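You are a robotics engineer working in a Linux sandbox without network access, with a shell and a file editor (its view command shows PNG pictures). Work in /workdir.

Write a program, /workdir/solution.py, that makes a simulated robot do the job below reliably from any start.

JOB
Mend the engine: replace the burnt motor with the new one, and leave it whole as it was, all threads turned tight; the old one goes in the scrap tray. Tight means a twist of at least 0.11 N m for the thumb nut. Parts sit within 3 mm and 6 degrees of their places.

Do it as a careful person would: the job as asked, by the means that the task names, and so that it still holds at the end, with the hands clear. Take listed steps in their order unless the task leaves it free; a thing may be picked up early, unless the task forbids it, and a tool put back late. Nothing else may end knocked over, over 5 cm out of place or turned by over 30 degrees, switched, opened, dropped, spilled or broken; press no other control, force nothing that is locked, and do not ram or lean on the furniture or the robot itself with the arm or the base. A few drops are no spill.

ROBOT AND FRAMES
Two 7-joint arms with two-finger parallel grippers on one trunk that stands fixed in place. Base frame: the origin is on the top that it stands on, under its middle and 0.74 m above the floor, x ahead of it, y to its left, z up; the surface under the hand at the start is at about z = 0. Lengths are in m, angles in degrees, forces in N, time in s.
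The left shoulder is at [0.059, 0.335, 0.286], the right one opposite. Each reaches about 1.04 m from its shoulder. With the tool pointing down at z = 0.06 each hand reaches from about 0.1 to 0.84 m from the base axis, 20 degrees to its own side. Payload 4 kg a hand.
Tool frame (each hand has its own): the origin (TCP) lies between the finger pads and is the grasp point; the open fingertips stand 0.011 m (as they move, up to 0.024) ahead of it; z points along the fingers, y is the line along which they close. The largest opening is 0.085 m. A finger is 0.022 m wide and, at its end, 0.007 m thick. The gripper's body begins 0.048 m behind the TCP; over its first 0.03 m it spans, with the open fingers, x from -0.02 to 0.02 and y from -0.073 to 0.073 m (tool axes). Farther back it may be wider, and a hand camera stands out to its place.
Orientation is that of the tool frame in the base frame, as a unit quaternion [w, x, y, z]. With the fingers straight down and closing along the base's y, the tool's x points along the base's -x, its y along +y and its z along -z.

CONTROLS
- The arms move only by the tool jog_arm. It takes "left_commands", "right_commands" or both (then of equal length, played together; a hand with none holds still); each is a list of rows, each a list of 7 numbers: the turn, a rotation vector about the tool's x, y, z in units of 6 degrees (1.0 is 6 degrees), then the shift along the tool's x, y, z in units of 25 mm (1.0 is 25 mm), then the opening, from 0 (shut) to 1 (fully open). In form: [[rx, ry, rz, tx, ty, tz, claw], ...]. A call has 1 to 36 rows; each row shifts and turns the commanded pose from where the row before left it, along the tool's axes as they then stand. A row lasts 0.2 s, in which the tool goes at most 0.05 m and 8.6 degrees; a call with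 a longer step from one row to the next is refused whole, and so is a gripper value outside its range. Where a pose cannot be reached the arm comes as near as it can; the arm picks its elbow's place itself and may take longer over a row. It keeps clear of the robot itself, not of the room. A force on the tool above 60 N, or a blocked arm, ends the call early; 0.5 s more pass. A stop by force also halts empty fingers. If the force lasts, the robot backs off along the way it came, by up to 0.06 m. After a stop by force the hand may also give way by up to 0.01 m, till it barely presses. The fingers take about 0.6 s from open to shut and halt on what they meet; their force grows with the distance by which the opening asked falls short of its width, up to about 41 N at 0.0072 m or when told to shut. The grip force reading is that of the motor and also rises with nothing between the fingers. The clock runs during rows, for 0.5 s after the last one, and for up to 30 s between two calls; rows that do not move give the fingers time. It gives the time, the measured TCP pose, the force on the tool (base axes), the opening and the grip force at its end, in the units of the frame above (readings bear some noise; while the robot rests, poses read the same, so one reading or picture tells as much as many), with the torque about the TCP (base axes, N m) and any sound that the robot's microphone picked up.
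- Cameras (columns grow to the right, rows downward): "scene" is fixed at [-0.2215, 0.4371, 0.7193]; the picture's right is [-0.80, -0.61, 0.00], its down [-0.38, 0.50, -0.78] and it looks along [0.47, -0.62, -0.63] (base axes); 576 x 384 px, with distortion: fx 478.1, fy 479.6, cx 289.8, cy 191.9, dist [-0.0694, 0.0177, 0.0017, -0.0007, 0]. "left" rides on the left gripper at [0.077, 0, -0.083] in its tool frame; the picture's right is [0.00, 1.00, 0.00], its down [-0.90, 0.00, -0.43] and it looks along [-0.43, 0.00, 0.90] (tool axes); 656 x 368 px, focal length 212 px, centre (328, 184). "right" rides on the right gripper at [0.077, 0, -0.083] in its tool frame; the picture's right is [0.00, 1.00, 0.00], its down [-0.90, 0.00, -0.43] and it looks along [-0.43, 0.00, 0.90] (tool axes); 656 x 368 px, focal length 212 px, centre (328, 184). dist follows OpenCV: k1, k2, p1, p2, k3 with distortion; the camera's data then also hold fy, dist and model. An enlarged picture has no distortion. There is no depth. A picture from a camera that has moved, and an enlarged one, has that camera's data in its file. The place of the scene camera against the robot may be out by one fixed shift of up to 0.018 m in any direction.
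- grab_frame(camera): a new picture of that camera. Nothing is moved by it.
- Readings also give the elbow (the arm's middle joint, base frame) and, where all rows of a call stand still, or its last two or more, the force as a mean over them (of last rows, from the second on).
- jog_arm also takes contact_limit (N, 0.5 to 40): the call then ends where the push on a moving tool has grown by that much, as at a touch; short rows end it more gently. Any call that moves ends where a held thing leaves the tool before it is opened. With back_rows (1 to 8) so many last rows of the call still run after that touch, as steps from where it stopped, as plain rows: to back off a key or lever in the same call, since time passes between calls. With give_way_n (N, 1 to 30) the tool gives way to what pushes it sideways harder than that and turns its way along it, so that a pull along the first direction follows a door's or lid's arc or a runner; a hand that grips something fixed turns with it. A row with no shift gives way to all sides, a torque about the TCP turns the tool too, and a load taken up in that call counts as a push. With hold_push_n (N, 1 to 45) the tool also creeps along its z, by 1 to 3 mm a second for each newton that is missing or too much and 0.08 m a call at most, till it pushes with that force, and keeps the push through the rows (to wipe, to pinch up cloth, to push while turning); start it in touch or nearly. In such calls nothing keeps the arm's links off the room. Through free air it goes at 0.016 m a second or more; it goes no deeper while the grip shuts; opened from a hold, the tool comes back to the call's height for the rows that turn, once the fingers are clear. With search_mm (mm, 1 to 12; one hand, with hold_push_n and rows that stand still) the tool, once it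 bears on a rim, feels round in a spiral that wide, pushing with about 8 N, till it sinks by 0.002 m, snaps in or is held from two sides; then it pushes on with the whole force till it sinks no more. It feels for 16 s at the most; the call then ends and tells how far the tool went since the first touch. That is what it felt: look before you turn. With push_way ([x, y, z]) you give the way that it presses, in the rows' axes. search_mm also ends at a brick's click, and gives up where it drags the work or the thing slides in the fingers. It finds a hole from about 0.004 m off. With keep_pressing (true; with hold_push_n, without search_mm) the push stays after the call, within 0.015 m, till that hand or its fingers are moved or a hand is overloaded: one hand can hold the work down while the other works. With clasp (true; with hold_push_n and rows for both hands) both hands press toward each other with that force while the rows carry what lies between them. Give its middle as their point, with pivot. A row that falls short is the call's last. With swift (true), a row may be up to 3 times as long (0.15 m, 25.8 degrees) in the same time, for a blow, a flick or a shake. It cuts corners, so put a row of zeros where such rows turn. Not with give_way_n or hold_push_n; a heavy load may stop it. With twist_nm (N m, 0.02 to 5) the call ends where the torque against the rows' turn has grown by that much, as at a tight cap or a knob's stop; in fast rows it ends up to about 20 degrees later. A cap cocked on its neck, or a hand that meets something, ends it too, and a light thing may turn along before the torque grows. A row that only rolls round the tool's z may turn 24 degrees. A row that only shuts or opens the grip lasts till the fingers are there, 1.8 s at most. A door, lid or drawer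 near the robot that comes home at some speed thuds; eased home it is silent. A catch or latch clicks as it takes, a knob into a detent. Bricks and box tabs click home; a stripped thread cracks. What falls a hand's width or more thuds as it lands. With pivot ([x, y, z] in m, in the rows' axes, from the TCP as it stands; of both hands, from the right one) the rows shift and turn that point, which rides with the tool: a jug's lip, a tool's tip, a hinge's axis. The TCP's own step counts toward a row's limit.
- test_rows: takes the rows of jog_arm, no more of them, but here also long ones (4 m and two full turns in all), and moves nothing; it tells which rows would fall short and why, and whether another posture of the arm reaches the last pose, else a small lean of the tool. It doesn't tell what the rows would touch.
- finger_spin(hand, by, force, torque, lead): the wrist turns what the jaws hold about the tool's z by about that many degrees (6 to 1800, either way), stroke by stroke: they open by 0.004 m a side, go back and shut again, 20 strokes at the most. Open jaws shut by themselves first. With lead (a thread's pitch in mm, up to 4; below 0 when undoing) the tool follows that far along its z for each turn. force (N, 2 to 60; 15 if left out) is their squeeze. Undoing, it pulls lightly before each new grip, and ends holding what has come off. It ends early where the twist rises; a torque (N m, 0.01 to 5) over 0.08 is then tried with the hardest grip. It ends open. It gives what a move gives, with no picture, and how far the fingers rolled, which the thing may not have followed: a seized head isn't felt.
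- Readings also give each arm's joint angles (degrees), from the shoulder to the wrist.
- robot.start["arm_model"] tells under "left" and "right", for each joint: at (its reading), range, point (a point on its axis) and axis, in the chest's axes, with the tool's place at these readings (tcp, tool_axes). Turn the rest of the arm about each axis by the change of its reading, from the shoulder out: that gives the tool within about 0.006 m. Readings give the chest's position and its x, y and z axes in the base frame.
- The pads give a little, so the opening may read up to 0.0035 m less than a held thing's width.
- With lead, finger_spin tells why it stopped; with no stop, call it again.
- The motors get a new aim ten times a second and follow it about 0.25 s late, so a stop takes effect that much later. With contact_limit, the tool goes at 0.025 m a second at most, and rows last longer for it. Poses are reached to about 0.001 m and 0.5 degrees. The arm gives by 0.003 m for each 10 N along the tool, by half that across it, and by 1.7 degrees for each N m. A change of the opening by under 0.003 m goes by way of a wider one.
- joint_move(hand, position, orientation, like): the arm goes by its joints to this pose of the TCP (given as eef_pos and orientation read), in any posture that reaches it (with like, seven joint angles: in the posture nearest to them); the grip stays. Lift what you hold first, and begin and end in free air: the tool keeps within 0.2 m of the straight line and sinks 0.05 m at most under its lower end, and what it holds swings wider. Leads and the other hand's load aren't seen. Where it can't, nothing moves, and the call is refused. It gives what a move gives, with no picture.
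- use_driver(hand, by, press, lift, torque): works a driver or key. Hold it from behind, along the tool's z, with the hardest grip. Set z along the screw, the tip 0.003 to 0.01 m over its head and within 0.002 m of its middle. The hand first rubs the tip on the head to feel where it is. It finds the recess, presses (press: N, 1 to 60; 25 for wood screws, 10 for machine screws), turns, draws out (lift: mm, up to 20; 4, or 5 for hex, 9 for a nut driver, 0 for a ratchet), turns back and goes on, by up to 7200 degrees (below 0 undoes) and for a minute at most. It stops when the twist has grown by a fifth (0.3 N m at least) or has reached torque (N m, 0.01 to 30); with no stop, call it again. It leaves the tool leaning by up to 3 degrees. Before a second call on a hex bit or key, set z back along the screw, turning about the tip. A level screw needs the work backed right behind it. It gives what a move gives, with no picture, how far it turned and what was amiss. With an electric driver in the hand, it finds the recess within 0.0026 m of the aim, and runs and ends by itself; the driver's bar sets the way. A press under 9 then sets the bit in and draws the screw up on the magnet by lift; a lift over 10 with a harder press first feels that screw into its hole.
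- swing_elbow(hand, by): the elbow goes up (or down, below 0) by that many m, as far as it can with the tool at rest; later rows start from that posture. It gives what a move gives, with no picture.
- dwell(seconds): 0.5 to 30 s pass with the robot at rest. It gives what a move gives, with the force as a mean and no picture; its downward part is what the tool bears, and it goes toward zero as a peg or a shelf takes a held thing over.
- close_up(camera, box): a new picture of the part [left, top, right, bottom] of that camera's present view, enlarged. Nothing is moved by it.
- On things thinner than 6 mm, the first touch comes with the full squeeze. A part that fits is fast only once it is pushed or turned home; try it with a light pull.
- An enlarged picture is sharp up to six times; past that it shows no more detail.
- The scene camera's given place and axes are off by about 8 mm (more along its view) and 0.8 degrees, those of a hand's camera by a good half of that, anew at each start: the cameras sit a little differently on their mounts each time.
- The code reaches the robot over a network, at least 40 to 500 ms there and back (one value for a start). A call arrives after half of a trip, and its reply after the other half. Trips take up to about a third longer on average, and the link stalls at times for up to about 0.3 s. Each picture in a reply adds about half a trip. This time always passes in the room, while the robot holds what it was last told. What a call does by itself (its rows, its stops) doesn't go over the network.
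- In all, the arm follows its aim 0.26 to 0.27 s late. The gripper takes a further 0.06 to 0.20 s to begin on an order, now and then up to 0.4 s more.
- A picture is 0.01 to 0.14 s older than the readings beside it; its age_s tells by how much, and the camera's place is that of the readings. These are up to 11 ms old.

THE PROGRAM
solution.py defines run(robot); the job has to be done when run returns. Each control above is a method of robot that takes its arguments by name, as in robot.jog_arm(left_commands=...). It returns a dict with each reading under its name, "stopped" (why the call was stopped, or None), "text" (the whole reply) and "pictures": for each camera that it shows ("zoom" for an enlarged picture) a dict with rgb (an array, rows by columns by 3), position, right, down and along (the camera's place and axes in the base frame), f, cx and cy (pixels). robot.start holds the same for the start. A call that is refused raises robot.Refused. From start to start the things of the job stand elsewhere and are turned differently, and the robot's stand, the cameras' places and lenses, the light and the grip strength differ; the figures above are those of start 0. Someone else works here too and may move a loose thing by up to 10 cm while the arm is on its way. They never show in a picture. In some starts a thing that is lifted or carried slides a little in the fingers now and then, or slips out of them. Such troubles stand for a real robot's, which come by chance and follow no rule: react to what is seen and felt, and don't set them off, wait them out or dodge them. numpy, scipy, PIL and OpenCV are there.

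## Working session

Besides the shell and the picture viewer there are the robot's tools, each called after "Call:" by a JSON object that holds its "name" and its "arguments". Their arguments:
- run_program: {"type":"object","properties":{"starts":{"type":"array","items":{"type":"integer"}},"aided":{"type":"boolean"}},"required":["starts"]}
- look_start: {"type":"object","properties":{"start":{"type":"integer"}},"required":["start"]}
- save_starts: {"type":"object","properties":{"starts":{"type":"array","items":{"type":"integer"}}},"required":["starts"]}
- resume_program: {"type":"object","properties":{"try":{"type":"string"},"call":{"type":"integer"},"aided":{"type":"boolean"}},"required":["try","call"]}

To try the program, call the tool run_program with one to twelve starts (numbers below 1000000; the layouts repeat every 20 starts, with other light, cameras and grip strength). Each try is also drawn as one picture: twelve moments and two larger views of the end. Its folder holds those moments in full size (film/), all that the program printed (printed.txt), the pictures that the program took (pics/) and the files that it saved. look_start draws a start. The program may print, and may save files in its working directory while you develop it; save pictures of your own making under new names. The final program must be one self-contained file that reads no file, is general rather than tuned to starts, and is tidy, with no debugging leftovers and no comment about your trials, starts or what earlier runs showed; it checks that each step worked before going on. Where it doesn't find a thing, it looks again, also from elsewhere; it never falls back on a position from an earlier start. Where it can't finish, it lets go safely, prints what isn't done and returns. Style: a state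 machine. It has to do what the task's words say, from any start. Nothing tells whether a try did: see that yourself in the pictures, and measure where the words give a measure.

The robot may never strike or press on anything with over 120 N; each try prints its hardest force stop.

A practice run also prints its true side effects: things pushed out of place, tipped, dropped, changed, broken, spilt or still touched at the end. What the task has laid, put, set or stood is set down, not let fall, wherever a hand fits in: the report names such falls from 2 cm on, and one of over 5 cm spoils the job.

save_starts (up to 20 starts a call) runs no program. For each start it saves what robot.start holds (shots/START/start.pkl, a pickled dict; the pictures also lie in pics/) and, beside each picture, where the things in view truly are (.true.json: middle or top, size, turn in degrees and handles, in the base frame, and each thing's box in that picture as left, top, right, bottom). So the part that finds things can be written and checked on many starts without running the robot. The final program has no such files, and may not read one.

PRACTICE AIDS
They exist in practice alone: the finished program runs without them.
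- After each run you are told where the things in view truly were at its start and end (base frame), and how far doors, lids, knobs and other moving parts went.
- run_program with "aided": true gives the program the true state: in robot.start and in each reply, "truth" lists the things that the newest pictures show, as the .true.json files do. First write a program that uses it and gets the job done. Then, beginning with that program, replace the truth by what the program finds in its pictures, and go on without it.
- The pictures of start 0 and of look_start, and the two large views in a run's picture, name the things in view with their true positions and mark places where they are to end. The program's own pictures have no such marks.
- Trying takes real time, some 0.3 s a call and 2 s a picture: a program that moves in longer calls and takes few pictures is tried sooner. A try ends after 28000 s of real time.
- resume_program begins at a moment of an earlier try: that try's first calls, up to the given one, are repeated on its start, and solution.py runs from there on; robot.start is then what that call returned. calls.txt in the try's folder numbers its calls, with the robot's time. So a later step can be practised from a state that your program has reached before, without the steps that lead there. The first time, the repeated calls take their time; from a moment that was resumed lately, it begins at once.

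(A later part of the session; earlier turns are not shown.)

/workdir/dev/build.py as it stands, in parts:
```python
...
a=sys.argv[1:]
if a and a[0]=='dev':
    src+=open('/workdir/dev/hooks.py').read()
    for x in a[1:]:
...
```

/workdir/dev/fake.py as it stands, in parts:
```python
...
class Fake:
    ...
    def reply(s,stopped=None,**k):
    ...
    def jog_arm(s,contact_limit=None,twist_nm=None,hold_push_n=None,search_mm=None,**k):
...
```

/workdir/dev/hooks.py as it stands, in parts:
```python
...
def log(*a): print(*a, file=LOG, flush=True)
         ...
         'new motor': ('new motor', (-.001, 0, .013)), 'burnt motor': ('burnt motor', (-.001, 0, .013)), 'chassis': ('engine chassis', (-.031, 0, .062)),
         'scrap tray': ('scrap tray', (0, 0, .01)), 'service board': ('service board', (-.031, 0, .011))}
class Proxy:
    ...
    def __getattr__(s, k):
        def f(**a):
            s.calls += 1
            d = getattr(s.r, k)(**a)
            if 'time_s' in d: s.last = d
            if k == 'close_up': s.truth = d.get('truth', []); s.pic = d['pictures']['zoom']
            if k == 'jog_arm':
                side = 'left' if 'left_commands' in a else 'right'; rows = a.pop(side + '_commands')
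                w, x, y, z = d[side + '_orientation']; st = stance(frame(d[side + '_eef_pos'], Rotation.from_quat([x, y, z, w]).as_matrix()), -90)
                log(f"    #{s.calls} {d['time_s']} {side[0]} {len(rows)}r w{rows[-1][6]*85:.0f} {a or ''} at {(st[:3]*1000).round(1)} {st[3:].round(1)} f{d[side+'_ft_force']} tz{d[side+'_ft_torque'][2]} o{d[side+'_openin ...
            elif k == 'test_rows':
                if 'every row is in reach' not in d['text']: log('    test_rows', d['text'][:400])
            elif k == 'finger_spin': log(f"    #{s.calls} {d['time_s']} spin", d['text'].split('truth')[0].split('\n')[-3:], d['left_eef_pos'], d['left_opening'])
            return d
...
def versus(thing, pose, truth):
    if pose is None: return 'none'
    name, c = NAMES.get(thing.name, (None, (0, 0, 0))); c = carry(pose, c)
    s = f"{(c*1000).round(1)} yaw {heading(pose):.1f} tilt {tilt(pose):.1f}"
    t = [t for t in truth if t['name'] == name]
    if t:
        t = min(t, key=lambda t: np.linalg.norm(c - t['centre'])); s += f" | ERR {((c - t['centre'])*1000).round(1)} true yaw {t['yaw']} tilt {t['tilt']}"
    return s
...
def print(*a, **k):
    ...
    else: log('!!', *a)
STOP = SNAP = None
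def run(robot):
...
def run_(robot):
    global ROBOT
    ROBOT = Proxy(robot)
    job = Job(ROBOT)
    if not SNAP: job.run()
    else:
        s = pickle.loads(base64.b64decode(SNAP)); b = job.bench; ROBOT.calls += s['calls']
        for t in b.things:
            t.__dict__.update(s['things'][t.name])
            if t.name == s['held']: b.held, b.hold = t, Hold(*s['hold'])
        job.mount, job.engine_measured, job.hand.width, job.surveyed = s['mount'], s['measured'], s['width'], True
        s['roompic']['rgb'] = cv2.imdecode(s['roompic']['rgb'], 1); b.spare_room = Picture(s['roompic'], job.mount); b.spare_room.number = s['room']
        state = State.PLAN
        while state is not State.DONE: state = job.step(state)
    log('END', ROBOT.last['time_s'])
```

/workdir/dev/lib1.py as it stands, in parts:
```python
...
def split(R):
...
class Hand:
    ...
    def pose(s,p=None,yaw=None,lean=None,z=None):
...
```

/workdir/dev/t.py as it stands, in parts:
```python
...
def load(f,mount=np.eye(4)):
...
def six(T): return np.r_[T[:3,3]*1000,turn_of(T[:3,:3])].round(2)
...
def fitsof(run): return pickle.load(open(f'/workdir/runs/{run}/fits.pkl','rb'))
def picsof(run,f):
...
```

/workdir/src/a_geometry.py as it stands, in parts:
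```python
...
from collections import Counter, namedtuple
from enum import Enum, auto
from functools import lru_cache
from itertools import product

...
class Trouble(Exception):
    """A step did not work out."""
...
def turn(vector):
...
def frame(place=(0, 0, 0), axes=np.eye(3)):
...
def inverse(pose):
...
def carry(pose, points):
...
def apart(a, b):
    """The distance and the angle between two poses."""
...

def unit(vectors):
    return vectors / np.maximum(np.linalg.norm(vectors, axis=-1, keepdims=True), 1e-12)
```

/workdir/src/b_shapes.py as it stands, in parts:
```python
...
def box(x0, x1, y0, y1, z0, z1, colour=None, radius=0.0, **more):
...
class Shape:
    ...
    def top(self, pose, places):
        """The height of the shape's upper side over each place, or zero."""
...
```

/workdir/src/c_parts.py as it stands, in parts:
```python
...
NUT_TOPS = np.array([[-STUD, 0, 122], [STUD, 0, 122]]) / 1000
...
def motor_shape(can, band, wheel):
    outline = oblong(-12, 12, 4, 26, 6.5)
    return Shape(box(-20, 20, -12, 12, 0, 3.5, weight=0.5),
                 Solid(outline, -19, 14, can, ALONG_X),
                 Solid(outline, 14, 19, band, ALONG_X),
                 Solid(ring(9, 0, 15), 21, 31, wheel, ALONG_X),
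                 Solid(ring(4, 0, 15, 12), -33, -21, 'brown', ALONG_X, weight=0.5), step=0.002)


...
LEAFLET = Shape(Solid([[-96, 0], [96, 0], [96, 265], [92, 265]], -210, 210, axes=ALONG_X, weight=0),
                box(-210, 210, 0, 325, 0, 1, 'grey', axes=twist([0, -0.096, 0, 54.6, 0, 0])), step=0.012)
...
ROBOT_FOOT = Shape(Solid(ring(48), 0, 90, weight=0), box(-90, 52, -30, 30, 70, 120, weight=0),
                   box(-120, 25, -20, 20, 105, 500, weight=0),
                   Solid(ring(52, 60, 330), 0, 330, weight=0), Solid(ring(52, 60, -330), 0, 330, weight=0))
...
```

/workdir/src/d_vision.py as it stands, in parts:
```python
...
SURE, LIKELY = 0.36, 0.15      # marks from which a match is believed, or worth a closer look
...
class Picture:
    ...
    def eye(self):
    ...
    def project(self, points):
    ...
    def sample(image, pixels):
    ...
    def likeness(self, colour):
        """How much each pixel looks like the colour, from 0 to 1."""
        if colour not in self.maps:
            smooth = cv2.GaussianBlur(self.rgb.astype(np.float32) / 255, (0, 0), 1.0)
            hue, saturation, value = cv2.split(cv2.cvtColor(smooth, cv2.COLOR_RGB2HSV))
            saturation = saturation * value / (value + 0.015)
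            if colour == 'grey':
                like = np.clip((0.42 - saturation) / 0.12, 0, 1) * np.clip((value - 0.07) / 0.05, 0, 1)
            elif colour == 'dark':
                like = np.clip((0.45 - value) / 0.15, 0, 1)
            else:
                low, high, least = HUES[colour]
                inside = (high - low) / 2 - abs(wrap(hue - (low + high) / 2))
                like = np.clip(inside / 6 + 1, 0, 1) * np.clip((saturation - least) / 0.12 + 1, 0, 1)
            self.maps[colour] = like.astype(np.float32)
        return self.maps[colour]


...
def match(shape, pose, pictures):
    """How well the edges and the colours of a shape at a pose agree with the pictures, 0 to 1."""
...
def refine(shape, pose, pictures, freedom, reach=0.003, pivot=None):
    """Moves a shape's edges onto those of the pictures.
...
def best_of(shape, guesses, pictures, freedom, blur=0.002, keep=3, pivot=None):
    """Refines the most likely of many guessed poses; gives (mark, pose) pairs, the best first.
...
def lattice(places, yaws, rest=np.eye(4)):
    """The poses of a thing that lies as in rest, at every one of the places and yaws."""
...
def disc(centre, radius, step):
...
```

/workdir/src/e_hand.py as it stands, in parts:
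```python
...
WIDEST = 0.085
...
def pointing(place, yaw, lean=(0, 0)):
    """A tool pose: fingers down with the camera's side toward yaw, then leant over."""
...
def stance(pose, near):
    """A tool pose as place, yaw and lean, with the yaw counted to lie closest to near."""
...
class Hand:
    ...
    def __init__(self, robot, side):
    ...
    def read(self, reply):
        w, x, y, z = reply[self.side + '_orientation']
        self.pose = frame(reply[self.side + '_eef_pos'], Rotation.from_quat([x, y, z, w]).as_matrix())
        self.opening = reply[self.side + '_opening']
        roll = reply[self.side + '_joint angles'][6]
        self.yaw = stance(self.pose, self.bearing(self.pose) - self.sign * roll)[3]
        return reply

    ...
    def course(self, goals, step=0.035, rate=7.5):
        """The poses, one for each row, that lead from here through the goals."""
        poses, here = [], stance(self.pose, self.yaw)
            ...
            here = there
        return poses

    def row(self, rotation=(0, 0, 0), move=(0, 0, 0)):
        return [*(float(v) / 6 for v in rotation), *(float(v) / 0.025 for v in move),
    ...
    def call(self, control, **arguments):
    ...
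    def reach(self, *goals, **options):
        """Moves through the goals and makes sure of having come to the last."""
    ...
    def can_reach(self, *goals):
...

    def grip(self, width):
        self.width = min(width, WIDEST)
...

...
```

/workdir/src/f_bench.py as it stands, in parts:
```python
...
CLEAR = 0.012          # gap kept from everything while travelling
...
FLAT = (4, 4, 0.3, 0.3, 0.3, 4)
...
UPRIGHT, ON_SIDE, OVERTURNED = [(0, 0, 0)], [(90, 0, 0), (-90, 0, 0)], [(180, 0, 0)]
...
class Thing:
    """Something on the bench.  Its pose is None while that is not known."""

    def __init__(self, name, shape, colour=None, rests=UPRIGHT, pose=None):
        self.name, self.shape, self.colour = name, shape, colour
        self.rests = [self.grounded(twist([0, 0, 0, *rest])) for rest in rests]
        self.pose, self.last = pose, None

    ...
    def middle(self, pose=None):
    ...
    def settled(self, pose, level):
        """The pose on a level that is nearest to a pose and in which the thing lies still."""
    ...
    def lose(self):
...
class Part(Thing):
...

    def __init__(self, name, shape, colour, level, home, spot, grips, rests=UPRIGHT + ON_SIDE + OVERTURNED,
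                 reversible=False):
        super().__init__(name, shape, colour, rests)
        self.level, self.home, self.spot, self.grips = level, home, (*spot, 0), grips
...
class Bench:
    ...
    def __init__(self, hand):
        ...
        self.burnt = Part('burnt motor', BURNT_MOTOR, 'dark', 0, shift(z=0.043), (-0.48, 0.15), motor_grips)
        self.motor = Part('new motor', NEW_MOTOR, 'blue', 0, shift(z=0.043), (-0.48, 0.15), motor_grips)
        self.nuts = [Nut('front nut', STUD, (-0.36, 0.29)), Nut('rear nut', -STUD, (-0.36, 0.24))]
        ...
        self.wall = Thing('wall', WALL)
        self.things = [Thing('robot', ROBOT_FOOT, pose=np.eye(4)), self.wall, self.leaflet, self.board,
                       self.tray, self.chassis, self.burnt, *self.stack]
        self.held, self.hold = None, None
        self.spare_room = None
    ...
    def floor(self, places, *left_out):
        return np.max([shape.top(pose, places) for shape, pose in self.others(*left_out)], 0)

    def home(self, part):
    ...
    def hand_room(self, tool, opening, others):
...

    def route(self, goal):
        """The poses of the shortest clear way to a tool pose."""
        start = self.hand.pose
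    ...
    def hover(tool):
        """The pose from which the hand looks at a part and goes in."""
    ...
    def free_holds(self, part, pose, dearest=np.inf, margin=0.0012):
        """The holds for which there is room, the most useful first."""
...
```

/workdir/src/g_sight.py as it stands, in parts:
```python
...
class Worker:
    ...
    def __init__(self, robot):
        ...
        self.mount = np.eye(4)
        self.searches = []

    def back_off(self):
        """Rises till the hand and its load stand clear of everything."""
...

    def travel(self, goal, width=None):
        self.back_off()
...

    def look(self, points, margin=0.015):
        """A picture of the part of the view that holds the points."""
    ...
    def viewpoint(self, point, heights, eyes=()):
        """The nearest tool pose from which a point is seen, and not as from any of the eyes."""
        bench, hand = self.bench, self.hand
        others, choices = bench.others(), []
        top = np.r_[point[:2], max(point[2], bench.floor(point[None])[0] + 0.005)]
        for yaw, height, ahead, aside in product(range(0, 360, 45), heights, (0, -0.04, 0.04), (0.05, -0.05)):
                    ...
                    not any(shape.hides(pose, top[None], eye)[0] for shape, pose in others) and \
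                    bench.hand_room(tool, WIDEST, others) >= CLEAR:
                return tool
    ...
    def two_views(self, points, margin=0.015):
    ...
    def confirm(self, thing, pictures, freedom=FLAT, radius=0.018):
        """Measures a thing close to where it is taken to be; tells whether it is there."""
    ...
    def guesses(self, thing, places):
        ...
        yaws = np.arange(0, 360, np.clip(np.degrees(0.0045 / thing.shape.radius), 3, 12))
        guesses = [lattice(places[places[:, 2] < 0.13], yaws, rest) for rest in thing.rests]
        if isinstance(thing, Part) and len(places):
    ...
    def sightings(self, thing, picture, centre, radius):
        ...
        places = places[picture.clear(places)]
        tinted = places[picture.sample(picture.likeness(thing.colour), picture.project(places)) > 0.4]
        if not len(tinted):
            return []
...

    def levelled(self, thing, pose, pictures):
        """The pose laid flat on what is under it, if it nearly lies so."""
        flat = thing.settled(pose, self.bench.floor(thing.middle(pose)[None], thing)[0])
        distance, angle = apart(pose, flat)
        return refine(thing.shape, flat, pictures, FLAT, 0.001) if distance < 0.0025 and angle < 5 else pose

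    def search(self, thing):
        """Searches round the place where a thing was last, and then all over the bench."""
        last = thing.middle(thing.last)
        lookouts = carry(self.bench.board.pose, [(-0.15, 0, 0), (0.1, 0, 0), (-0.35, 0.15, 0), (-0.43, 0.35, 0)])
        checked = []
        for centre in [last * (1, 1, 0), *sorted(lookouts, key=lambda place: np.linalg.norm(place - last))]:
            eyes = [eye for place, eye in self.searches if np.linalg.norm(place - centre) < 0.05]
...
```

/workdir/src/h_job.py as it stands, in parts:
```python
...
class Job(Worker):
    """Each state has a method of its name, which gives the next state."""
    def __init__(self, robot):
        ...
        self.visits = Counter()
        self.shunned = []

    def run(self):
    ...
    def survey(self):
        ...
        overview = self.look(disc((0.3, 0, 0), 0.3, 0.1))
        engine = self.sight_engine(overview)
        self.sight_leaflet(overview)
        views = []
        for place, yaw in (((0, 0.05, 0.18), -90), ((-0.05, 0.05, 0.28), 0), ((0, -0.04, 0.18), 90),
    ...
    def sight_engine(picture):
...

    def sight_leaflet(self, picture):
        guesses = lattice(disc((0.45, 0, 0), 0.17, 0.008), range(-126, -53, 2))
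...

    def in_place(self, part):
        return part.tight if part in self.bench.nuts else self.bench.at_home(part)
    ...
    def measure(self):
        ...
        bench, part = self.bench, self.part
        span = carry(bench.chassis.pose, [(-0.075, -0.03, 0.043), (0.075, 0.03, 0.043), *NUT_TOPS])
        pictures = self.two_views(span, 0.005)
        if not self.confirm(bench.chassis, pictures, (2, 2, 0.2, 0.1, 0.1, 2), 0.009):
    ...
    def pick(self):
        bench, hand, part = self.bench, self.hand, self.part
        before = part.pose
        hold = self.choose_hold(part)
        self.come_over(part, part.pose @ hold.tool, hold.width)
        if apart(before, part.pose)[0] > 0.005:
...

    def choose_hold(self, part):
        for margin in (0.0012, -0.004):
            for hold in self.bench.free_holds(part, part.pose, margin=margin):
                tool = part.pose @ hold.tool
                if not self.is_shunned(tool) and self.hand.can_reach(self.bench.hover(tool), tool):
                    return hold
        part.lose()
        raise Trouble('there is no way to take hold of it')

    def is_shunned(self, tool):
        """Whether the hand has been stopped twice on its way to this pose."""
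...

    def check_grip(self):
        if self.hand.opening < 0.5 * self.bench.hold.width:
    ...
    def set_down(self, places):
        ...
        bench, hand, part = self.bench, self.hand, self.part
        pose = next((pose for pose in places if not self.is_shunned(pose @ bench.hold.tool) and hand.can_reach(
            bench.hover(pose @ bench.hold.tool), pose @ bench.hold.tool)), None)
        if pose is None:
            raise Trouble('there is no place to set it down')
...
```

View /workdir/dev/m1.png

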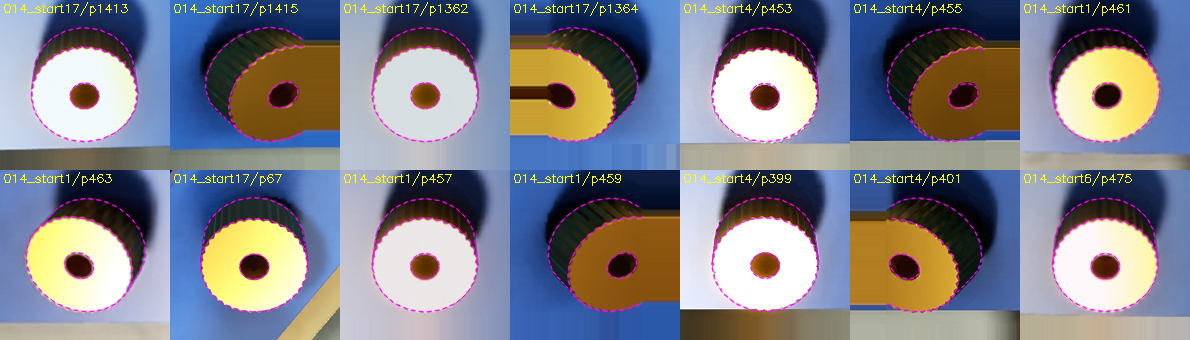

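```bash
cd /workdir && cat > dev/ed.py <<'E'
def sub(f,a,b,n=1):
    f='/workdir/'+f; s=open(f).read(); assert s.count(a)==n,(f,a,s.count(a)); open(f,'w').write(s.replace(a,b))
def between(f,a,b,new):
    f='/workdir/'+f; s=open(f).read(); assert s.count(a)==1,(f,a,s.count(a)); i=s.index(a); j=s.index(b,i+1) if b else len(s); open(f,'w').write(s[:i]+new+s[j:])
E
python3 - <<'E'
exec(open('/workdir/dev/ed.py').read())
# vision
sub('src/d_vision.py','''            self.maps[colour] = like.astype(np.float32)
''','''            if colour == 'brass':
                like = np.maximum(like, 0.65 * np.clip((value - 0.72) / 0.1, 0, 1))  # it glares
            self.maps[colour] = like.astype(np.float32)
''')
sub('src/c_parts.py','box(-20, 20, -12, 12, 0, 3.5, weight=0.5)','box(-20, 20, -12, 12, 0, 3.5, can, weight=0.5)')
sub('src/f_bench.py','''    def __init__(self, name, shape, colour=None, rests=UPRIGHT, pose=None):
        self.name, self.shape, self.colour = name, shape, colour
''','''    def __init__(self, name, shape, colours='', rests=UPRIGHT, pose=None):
        self.name, self.shape, self.colours = name, shape, colours.split()
''')
sub('src/f_bench.py','''def __init__(self, name, shape, colour, level,''','''def __init__(self, name, shape, colours, level,''')
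sub('src/f_bench.py','''super().__init__(name, shape, colour, rests)''','''super().__init__(name, shape, colours, rests)''')
sub('src/f_bench.py',"NEW_MOTOR, 'blue', 0","NEW_MOTOR, 'blue brass', 0")
sub('src/g_sight.py','''        tinted = places[picture.sample(picture.likeness(thing.colour), picture.project(places)) > 0.4]
''','''        likeness = np.max([picture.likeness(colour) for colour in thing.colours], 0)
        tinted = places[picture.sample(likeness, picture.project(places)) > 0.4]
''')
# floor: nothing lies on the leaflet's slope
sub('src/f_bench.py','''        return np.max([shape.top(pose, places) for shape, pose in self.others(*left_out)], 0)
''','''        """The height of what a thing would lie on at each place."""
        bearers = self.others(self.leaflet, self.wall, self.robot, *left_out)
        return np.max([np.zeros(len(places)), *(shape.top(pose, places) for shape, pose in bearers)], 0)
''')
sub('src/f_bench.py','''        self.things = [Thing('robot', ROBOT_FOOT, pose=np.eye(4)), self.wall, self.leaflet, self.board,
                       self.tray, self.chassis, self.burnt, *self.stack]
''','''        self.robot = Thing('robot', ROBOT_FOOT, pose=np.eye(4))
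        self.things = [self.robot, self.wall, self.leaflet, self.board, self.tray, self.chassis,
                       self.burnt, *self.stack]
''')
sub('src/g_sight.py','guesses = [lattice(places[places[:, 2] < 0.13], yaws, rest)','guesses = [lattice(places, yaws, rest)')
between('src/g_sight.py','    def levelled(','    def search(','''    def levelled(self, thing, pose, pictures):
        """The pose laid flat on what is under it, if the pictures agree with that."""
        least = match(thing.shape, pose, pictures) - 0.1
        for level in np.unique(self.bench.floor(carry(pose, thing.shape.points), thing).round(4)):
            flat = thing.settled(pose, level)
            if abs(thing.middle(flat)[2] - thing.middle(pose)[2]) < 0.0025 and apart(pose, flat)[1] < 9:
                flat = refine(thing.shape, flat, pictures, FLAT, 0.001)
                if match(thing.shape, flat, pictures) > least:
                    return flat
        return pose

''')
# leaflet
between('src/h_job.py','    def sight_leaflet(','    def in_place(','''    def sight_leaflet(self, picture, engine):
        guesses = lattice(disc((0.45, 0, 0), 0.17, 0.008), range(-126, -53, 2))
        corners = (inverse(engine) @ guesses @ np.array([[-0.21, -0.096, 0, 1], [0.21, -0.096, 0, 1]]).T)[:, 1]
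        found = best_of(LEAFLET, [guesses[corners.mean(1) > 0.1]], [picture], (10, 10, 1, 0.3, 0.3, 3), 0.006, 12)
        if not found or found[0][0] < LIKELY:
            raise Trouble('the leaflet is not to be seen')
        self.bench.leaflet.pose = found[0][1]

''')
sub('src/h_job.py','''        engine = self.sight_engine(overview)
        self.sight_leaflet(overview)
''','''        engine = self.sight_engine(overview)
''')
sub('src/h_job.py','self.sight_leaflet(overview)','self.sight_leaflet(overview, bench.chassis.pose)')
sub('src/h_job.py','''[(-0.075, -0.03, 0.043), (0.075, 0.03, 0.043), *NUT_TOPS])
        pictures = self.two_views(span, 0.005)''','''list(product((-0.062, 0.062), (-0.025, 0.025), (0.043, 0.122))))
        pictures = self.two_views(span, 0.005)''')
# posture and routes
sub('src/e_hand.py','''        roll = reply[self.side + '_joint angles'][6]
        self.yaw = stance(self.pose, self.bearing(self.pose) - self.sign * roll)[3]
''','''        self.joints = reply[self.side + '_joint angles']
        self.yaw = stance(self.pose, self.bearing(self.pose) - self.sign * self.joints[6])[3]
''')
sub('src/e_hand.py','''    def grip(self, width):''','''    def contorted(self):
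        """Whether the upper arm has got twisted round, which narrows the shoulder's range."""
        return abs(self.joints[2]) > 110

    def untwisting_pose(self):
        """A pose at which the upper arm stands upright, so that it can twist with the tool at rest."""
        bearing = self.bearing(self.pose)
        place = self.shoulder + turn((0, 0, bearing))[:, 0] * 0.29
        return pointing((*place[:2], 0.28), bearing)

    def untwist(self):
        x, y, z, w = Rotation.from_matrix(self.pose[:3, :3]).as_quat()
        self.read(self.call('joint_move', hand=self.side, position=self.pose[:3, 3].tolist(),
                            orientation=[w, x, y, z], like=[-self.bearing(self.pose), 2, 0, 110, 0, 68, 0]))

    def grip(self, width):''')
sub('src/f_bench.py','''    def route(self, goal):
        """The poses of the shortest clear way to a tool pose."""''','''    def routes(self, goal):
        """The clear ways to a tool pose, as lists of poses, the shortest first."""''')
sub('src/f_bench.py','''                return poses
        raise Trouble('there is no clear way for the hand')
''','''                yield poses
''')
between('src/g_sight.py','    def travel(','    def look(','''    def route(self, goal, *further):
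        """A clear way to a pose that the arm can follow, and go on from; or None."""
        routes = islice(self.bench.routes(goal), 8)
        return next((poses for poses in routes if self.hand.can_reach(*poses, *further)), None)

    def travel(self, goal, width=None):
        self.back_off()
        if width is not None:
            self.hand.width = min(width, WIDEST)
        route = self.route(goal)
        if route is None and self.hand.contorted():
            self.straighten_arm()
            route = self.route(goal)
        if route is None:
            raise Trouble('there is no clear way for the hand')
        self.hand.reach(*route)

    def straighten_arm(self):
        if self.hand.contorted():
            self.back_off()
            route = self.route(self.hand.untwisting_pose())
            if route:
                self.hand.reach(*route)
                with suppress(Trouble):
                    self.hand.untwist()

    def first_in_reach(self, choices, tool_for):
        """The first of the choices whose tool pose the hand can come to; or None."""
        tried = []
        for choice in choices:
            tool = tool_for(choice)
            if count_near(tool, self.shunned, 0.004) < 2 and not count_near(tool, tried, 0.02):
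                if self.route(self.bench.hover(tool), tool):
                    return choice
                tried.append(tool)
                if len(tried) > 15:
                    break
        return None

''')
sub('src/g_sight.py','''        self.searches = []
''','''        self.searches = []     # places that were searched in vain, and from where
        self.shunned = []      # tool poses on the way to which the hand was stopped
''')
sub('src/h_job.py','''        self.shunned = []
''','')
sub('src/a_geometry.py','''def unit(''','''def count_near(pose, poses, distance):
    return sum(apart(pose, other)[0] < distance and apart(pose, other)[1] < 8 for other in poses)


def unit(''')
sub('src/a_geometry.py','from itertools import product','from itertools import islice, product')
sub('src/a_geometry.py','from enum import','from contextlib import suppress\nfrom enum import')
between('src/h_job.py','    def choose_hold(','    def check_grip(','''    def choose_hold(self, part):
        for margin in (0.0012, -0.004):
            holds = self.bench.free_holds(part, part.pose, margin=margin)
            hold = self.first_in_reach(holds, lambda hold: part.pose @ hold.tool)
            if hold:
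                return hold
        part.lose()
        raise Trouble('there is no way to take hold of it')

''')
sub('src/h_job.py','''        before = part.pose
        hold = self.choose_hold(part)
''','''        self.straighten_arm()
        before, hold = part.pose, self.choose_hold(part)
''')
sub('src/h_job.py','''        pose = next((pose for pose in places if not self.is_shunned(pose @ bench.hold.tool) and hand.can_reach(
            bench.hover(pose @ bench.hold.tool), pose @ bench.hold.tool)), None)
''','''        pose = self.first_in_reach(places, lambda pose: pose @ bench.hold.tool)
''')
sub('src/h_job.py','''        if pose is None:
            raise Trouble('there is no place to set it down')''','''        if pose is None:
            self.straighten_arm()
            raise Trouble('there is no place to set it down')''')
sub('src/g_sight.py','''                    bench.hand_room(tool, WIDEST, others) >= CLEAR:''','''                    bench.hand_room(tool, WIDEST, others) >= CLEAR and self.route(tool):''')
sub('src/g_sight.py','''        bench, hand = self.bench, self.hand
        others, choices = bench.others(), []''','''        bench, hand = self.bench, self.hand
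        self.back_off()
        others, choices = bench.others(), []''')
# dev
sub('dev/hooks.py',''' q7 {d[side+'_joint angles'][6]} ''',''' q{[round(v) for v in d[side+'_joint angles']]} ''')
sub('dev/hooks.py','''            elif k == 'finger_spin':''','''            elif k == 'joint_move': log(f"    #{s.calls} {d['time_s']} JOINT_MOVE", d['left_eef_pos'], d['left_joint angles'], d['stopped'])
            elif k == 'finger_spin':''')
sub('dev/hooks.py',"log('    test_rows', d['text'][:400])","log('    test_rows', d['text'][27:200])")
sub('dev/hooks.py','''            s.calls += 1
            d = getattr(s.r, k)(**a)
''','''            s.calls += 1
            d = STAGE and k == 'jog_arm' and STAGE(s, a)
            try: d = d or getattr(s.r, k)(**a)
            except s.Refused as e: log('    REFUSED', k, str(e)[:200]); raise
''')
sub('dev/hooks.py','STOP = SNAP = None','STOP = SNAP = STAGE = None')
sub('dev/hooks.py','''    global ROBOT
''','''    global ROBOT, JOB
''')
sub('dev/hooks.py','    job = Job(ROBOT)\n','    JOB = job = Job(ROBOT)\n')
E
cat > dev/drops.py <<'E'
DROPS = Counter(); RNG = None; CHANCE = 0.011
def STAGE(s, a):
    """practice only: opens the fingers in the middle of a carry"""
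    global RNG
    if RNG is None: RNG = np.random.default_rng(int(abs(sum(s.start['left_joint angles'])) * 1000) + int(s.start['pictures']['scene']['rgb'].sum()) % 1000)
    part, rows = JOB.bench.held, a.get('left_commands')
    if not part or not rows or len(rows) < 3 or 'hold_push_n' in a or DROPS[part.name] >= 2 or sum(DROPS.values()) >= 7: return None
    if RNG.random() > (0.25 if 'contact_limit' not in a and len(rows) > 8 else 0.05): return None
    DROPS[part.name] += 1; k = RNG.integers(len(rows) - 1); wide = min(1, (JOB.hand.opening + 0.012) / WIDEST)
    new = [r[:6] + [wide if i >= k else r[6]] for i, r in enumerate(rows[:k + 5])]
    s.r.jog_arm(left_commands=new); s.calls += 1
    d = dict(s.r.jog_arm(left_commands=[[0] * 7])); d['stopped'] = 'staged: the held thing left the tool'
    T = JOB.hand.pose
    for r in rows[:k + 1]: T = T @ frame(np.array(r[3:6]) * 0.025, turn(np.array(r[:3]) * 6))
    log('!! STAGED DROP', part.name, 'near', (T[:3, 3] * 1000).round())
    return d
E
cat > dev/x1.py <<'E'
exec(open('/workdir/dev/t.py').read())
for s in (13,17,8,4,1,6):
    r=f'014_start{s}'; F=fitsof(r); f=F[0]; p=picsof(r,f)[0]; p.pose=p.given@pickle.load(open(f'runs/{r}/p{F[3]["pics"][0]}.pkl','rb'))['mount']; p.blockers=[]
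    engine=f['poses']['chassis']; t0=time.time()
    guesses = lattice(disc((0.45, 0, 0), 0.17, 0.008), range(-126, -53, 2))
    corners = (inverse(engine) @ guesses @ np.array([[-0.21, -0.096, 0, 1], [0.21, -0.096, 0, 1]]).T)[:, 1]
    found = best_of(LEAFLET, [guesses[corners.mean(1) > 0.1]], [p], (10, 10, 1, 0.3, 0.3, 3), 0.006, 12)
    t=[t for t in p.truth if 'leaf' in t['name']][0]; print(s,[round(m,2) for m,_ in found],six(found[0][1]),t['centre'],t['yaw'],round(time.time()-t0,1))
E
python3 dev/x1.py; grep -n "joint angles\|def test_rows\|def joint_move\|def __getattr__" dev/fake.py | cut -c1-250; python3 dev/build.py && OMP_NUM_THREADS=1 python3 dev/fake.py 12 17 | tail -5
```

```text
13 [0.73, 0.5, 0.47, 0.43, 0.36, 0.22, 0.17, 0.14, 0.13, 0.09, 0.09, 0.09] [462.78  80.7    0.09  -0.    -0.08 -73.75] [0.463, 0.074, 0.133] -74.0 1.0
17 [0.69, 0.63, 0.48, 0.4, 0.4, 0.22, 0.15, 0.13, 0.12, 0.1, 0.09, 0.03] [458.78  89.75   0.    -0.01  -0.06 -75.59] [0.457, 0.083, 0.133] -76.0 0.8
8 [0.72, 0.61, 0.56, 0.54, 0.47, 0.46, 0.45, 0.32, 0.17, 0.12, 0.1, 0.1] [474.73 -22.26   0.09  -0.01  -0.06 -91.35] [0.472, -0.027, 0.133] -91.0 0.8
4 [0.68, 0.65, 0.65, 0.45, 0.45, 0.43, 0.39, 0.38, 0.3, 0.26, 0.25, 0.24] [ 426.18 -101.69    0.08   -0.04   -0.07  -98.04] [0.423, -0.104, 0.133] -98.0 0.8
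1 [0.66, 0.65, 0.64, 0.45, 0.44, 0.4, 0.35, 0.34, 0.24, 0.16, 0.14, 0.1] [441.87 -18.78   0.21   0.04  -0.01 -90.93] [0.44, -0.009, 0.133] -91.0 0.8
6 [0.7, 0.62, 0.47, 0.46, 0.45, 0.41, 0.35, 0.25, 0.19, 0.1, 0.09, 0.06] [463.58 -91.97   0.11  -0.    -0.08 -86.58] [0.462, -0.096, 0.133] -87.0 0.8
27:            d.update({side+'_eef_pos':h.pose[:3,3].copy(),side+'_orientation':[w,x,y,z],side+'_opening':s.open if side=='left' else .085,side+'_joint angles':[0]*6+[h.sign*(h.bearing(h.pose)-h.yaw)]})
29:    def test_rows(s,**k): return s.reply()
The engine is mended, both nuts are tight and the burnt motor is in the scrap tray.
12 robot 708 cpu 16 pics 66 hits set() [] True FIN:new MEA:new PIC:new FIT:new MEA:new
The engine is mended, both nuts are tight and the burnt motor is in the scrap tray.
17 robot 737 cpu 21 pics 72 hits set() [] True FIN:new MEA:new PIC:new LAY:new PIC:new FIT:new MEA:new
```

```bash
cd /workdir && python3 - <<'E'
exec(open('/workdir/dev/ed.py').read())
sub('src/h_job.py','''        self.bench.leaflet.pose = found[0][1]
''','''        self.bench.leaflet.pose = found[0][1]
        self.confirm(self.bench.leaflet, [picture])
''')
sub('dev/hooks.py',"'scrap tray': (","'leaflet': ('engine leaflet', (0, 0, .133)), 'scrap tray': (")
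E
python3 dev/build.py && OMP_NUM_THREADS=1 python3 dev/fake.py 13 | tail -1; python3 dev/build.py dev "state is State.SCREW_DOWN" dev/drops.py
```

```text
13 robot 704 cpu 16 pics 66 hits set() [] True FIN:new MEA:new PIC:new FIT:new MEA:new
```

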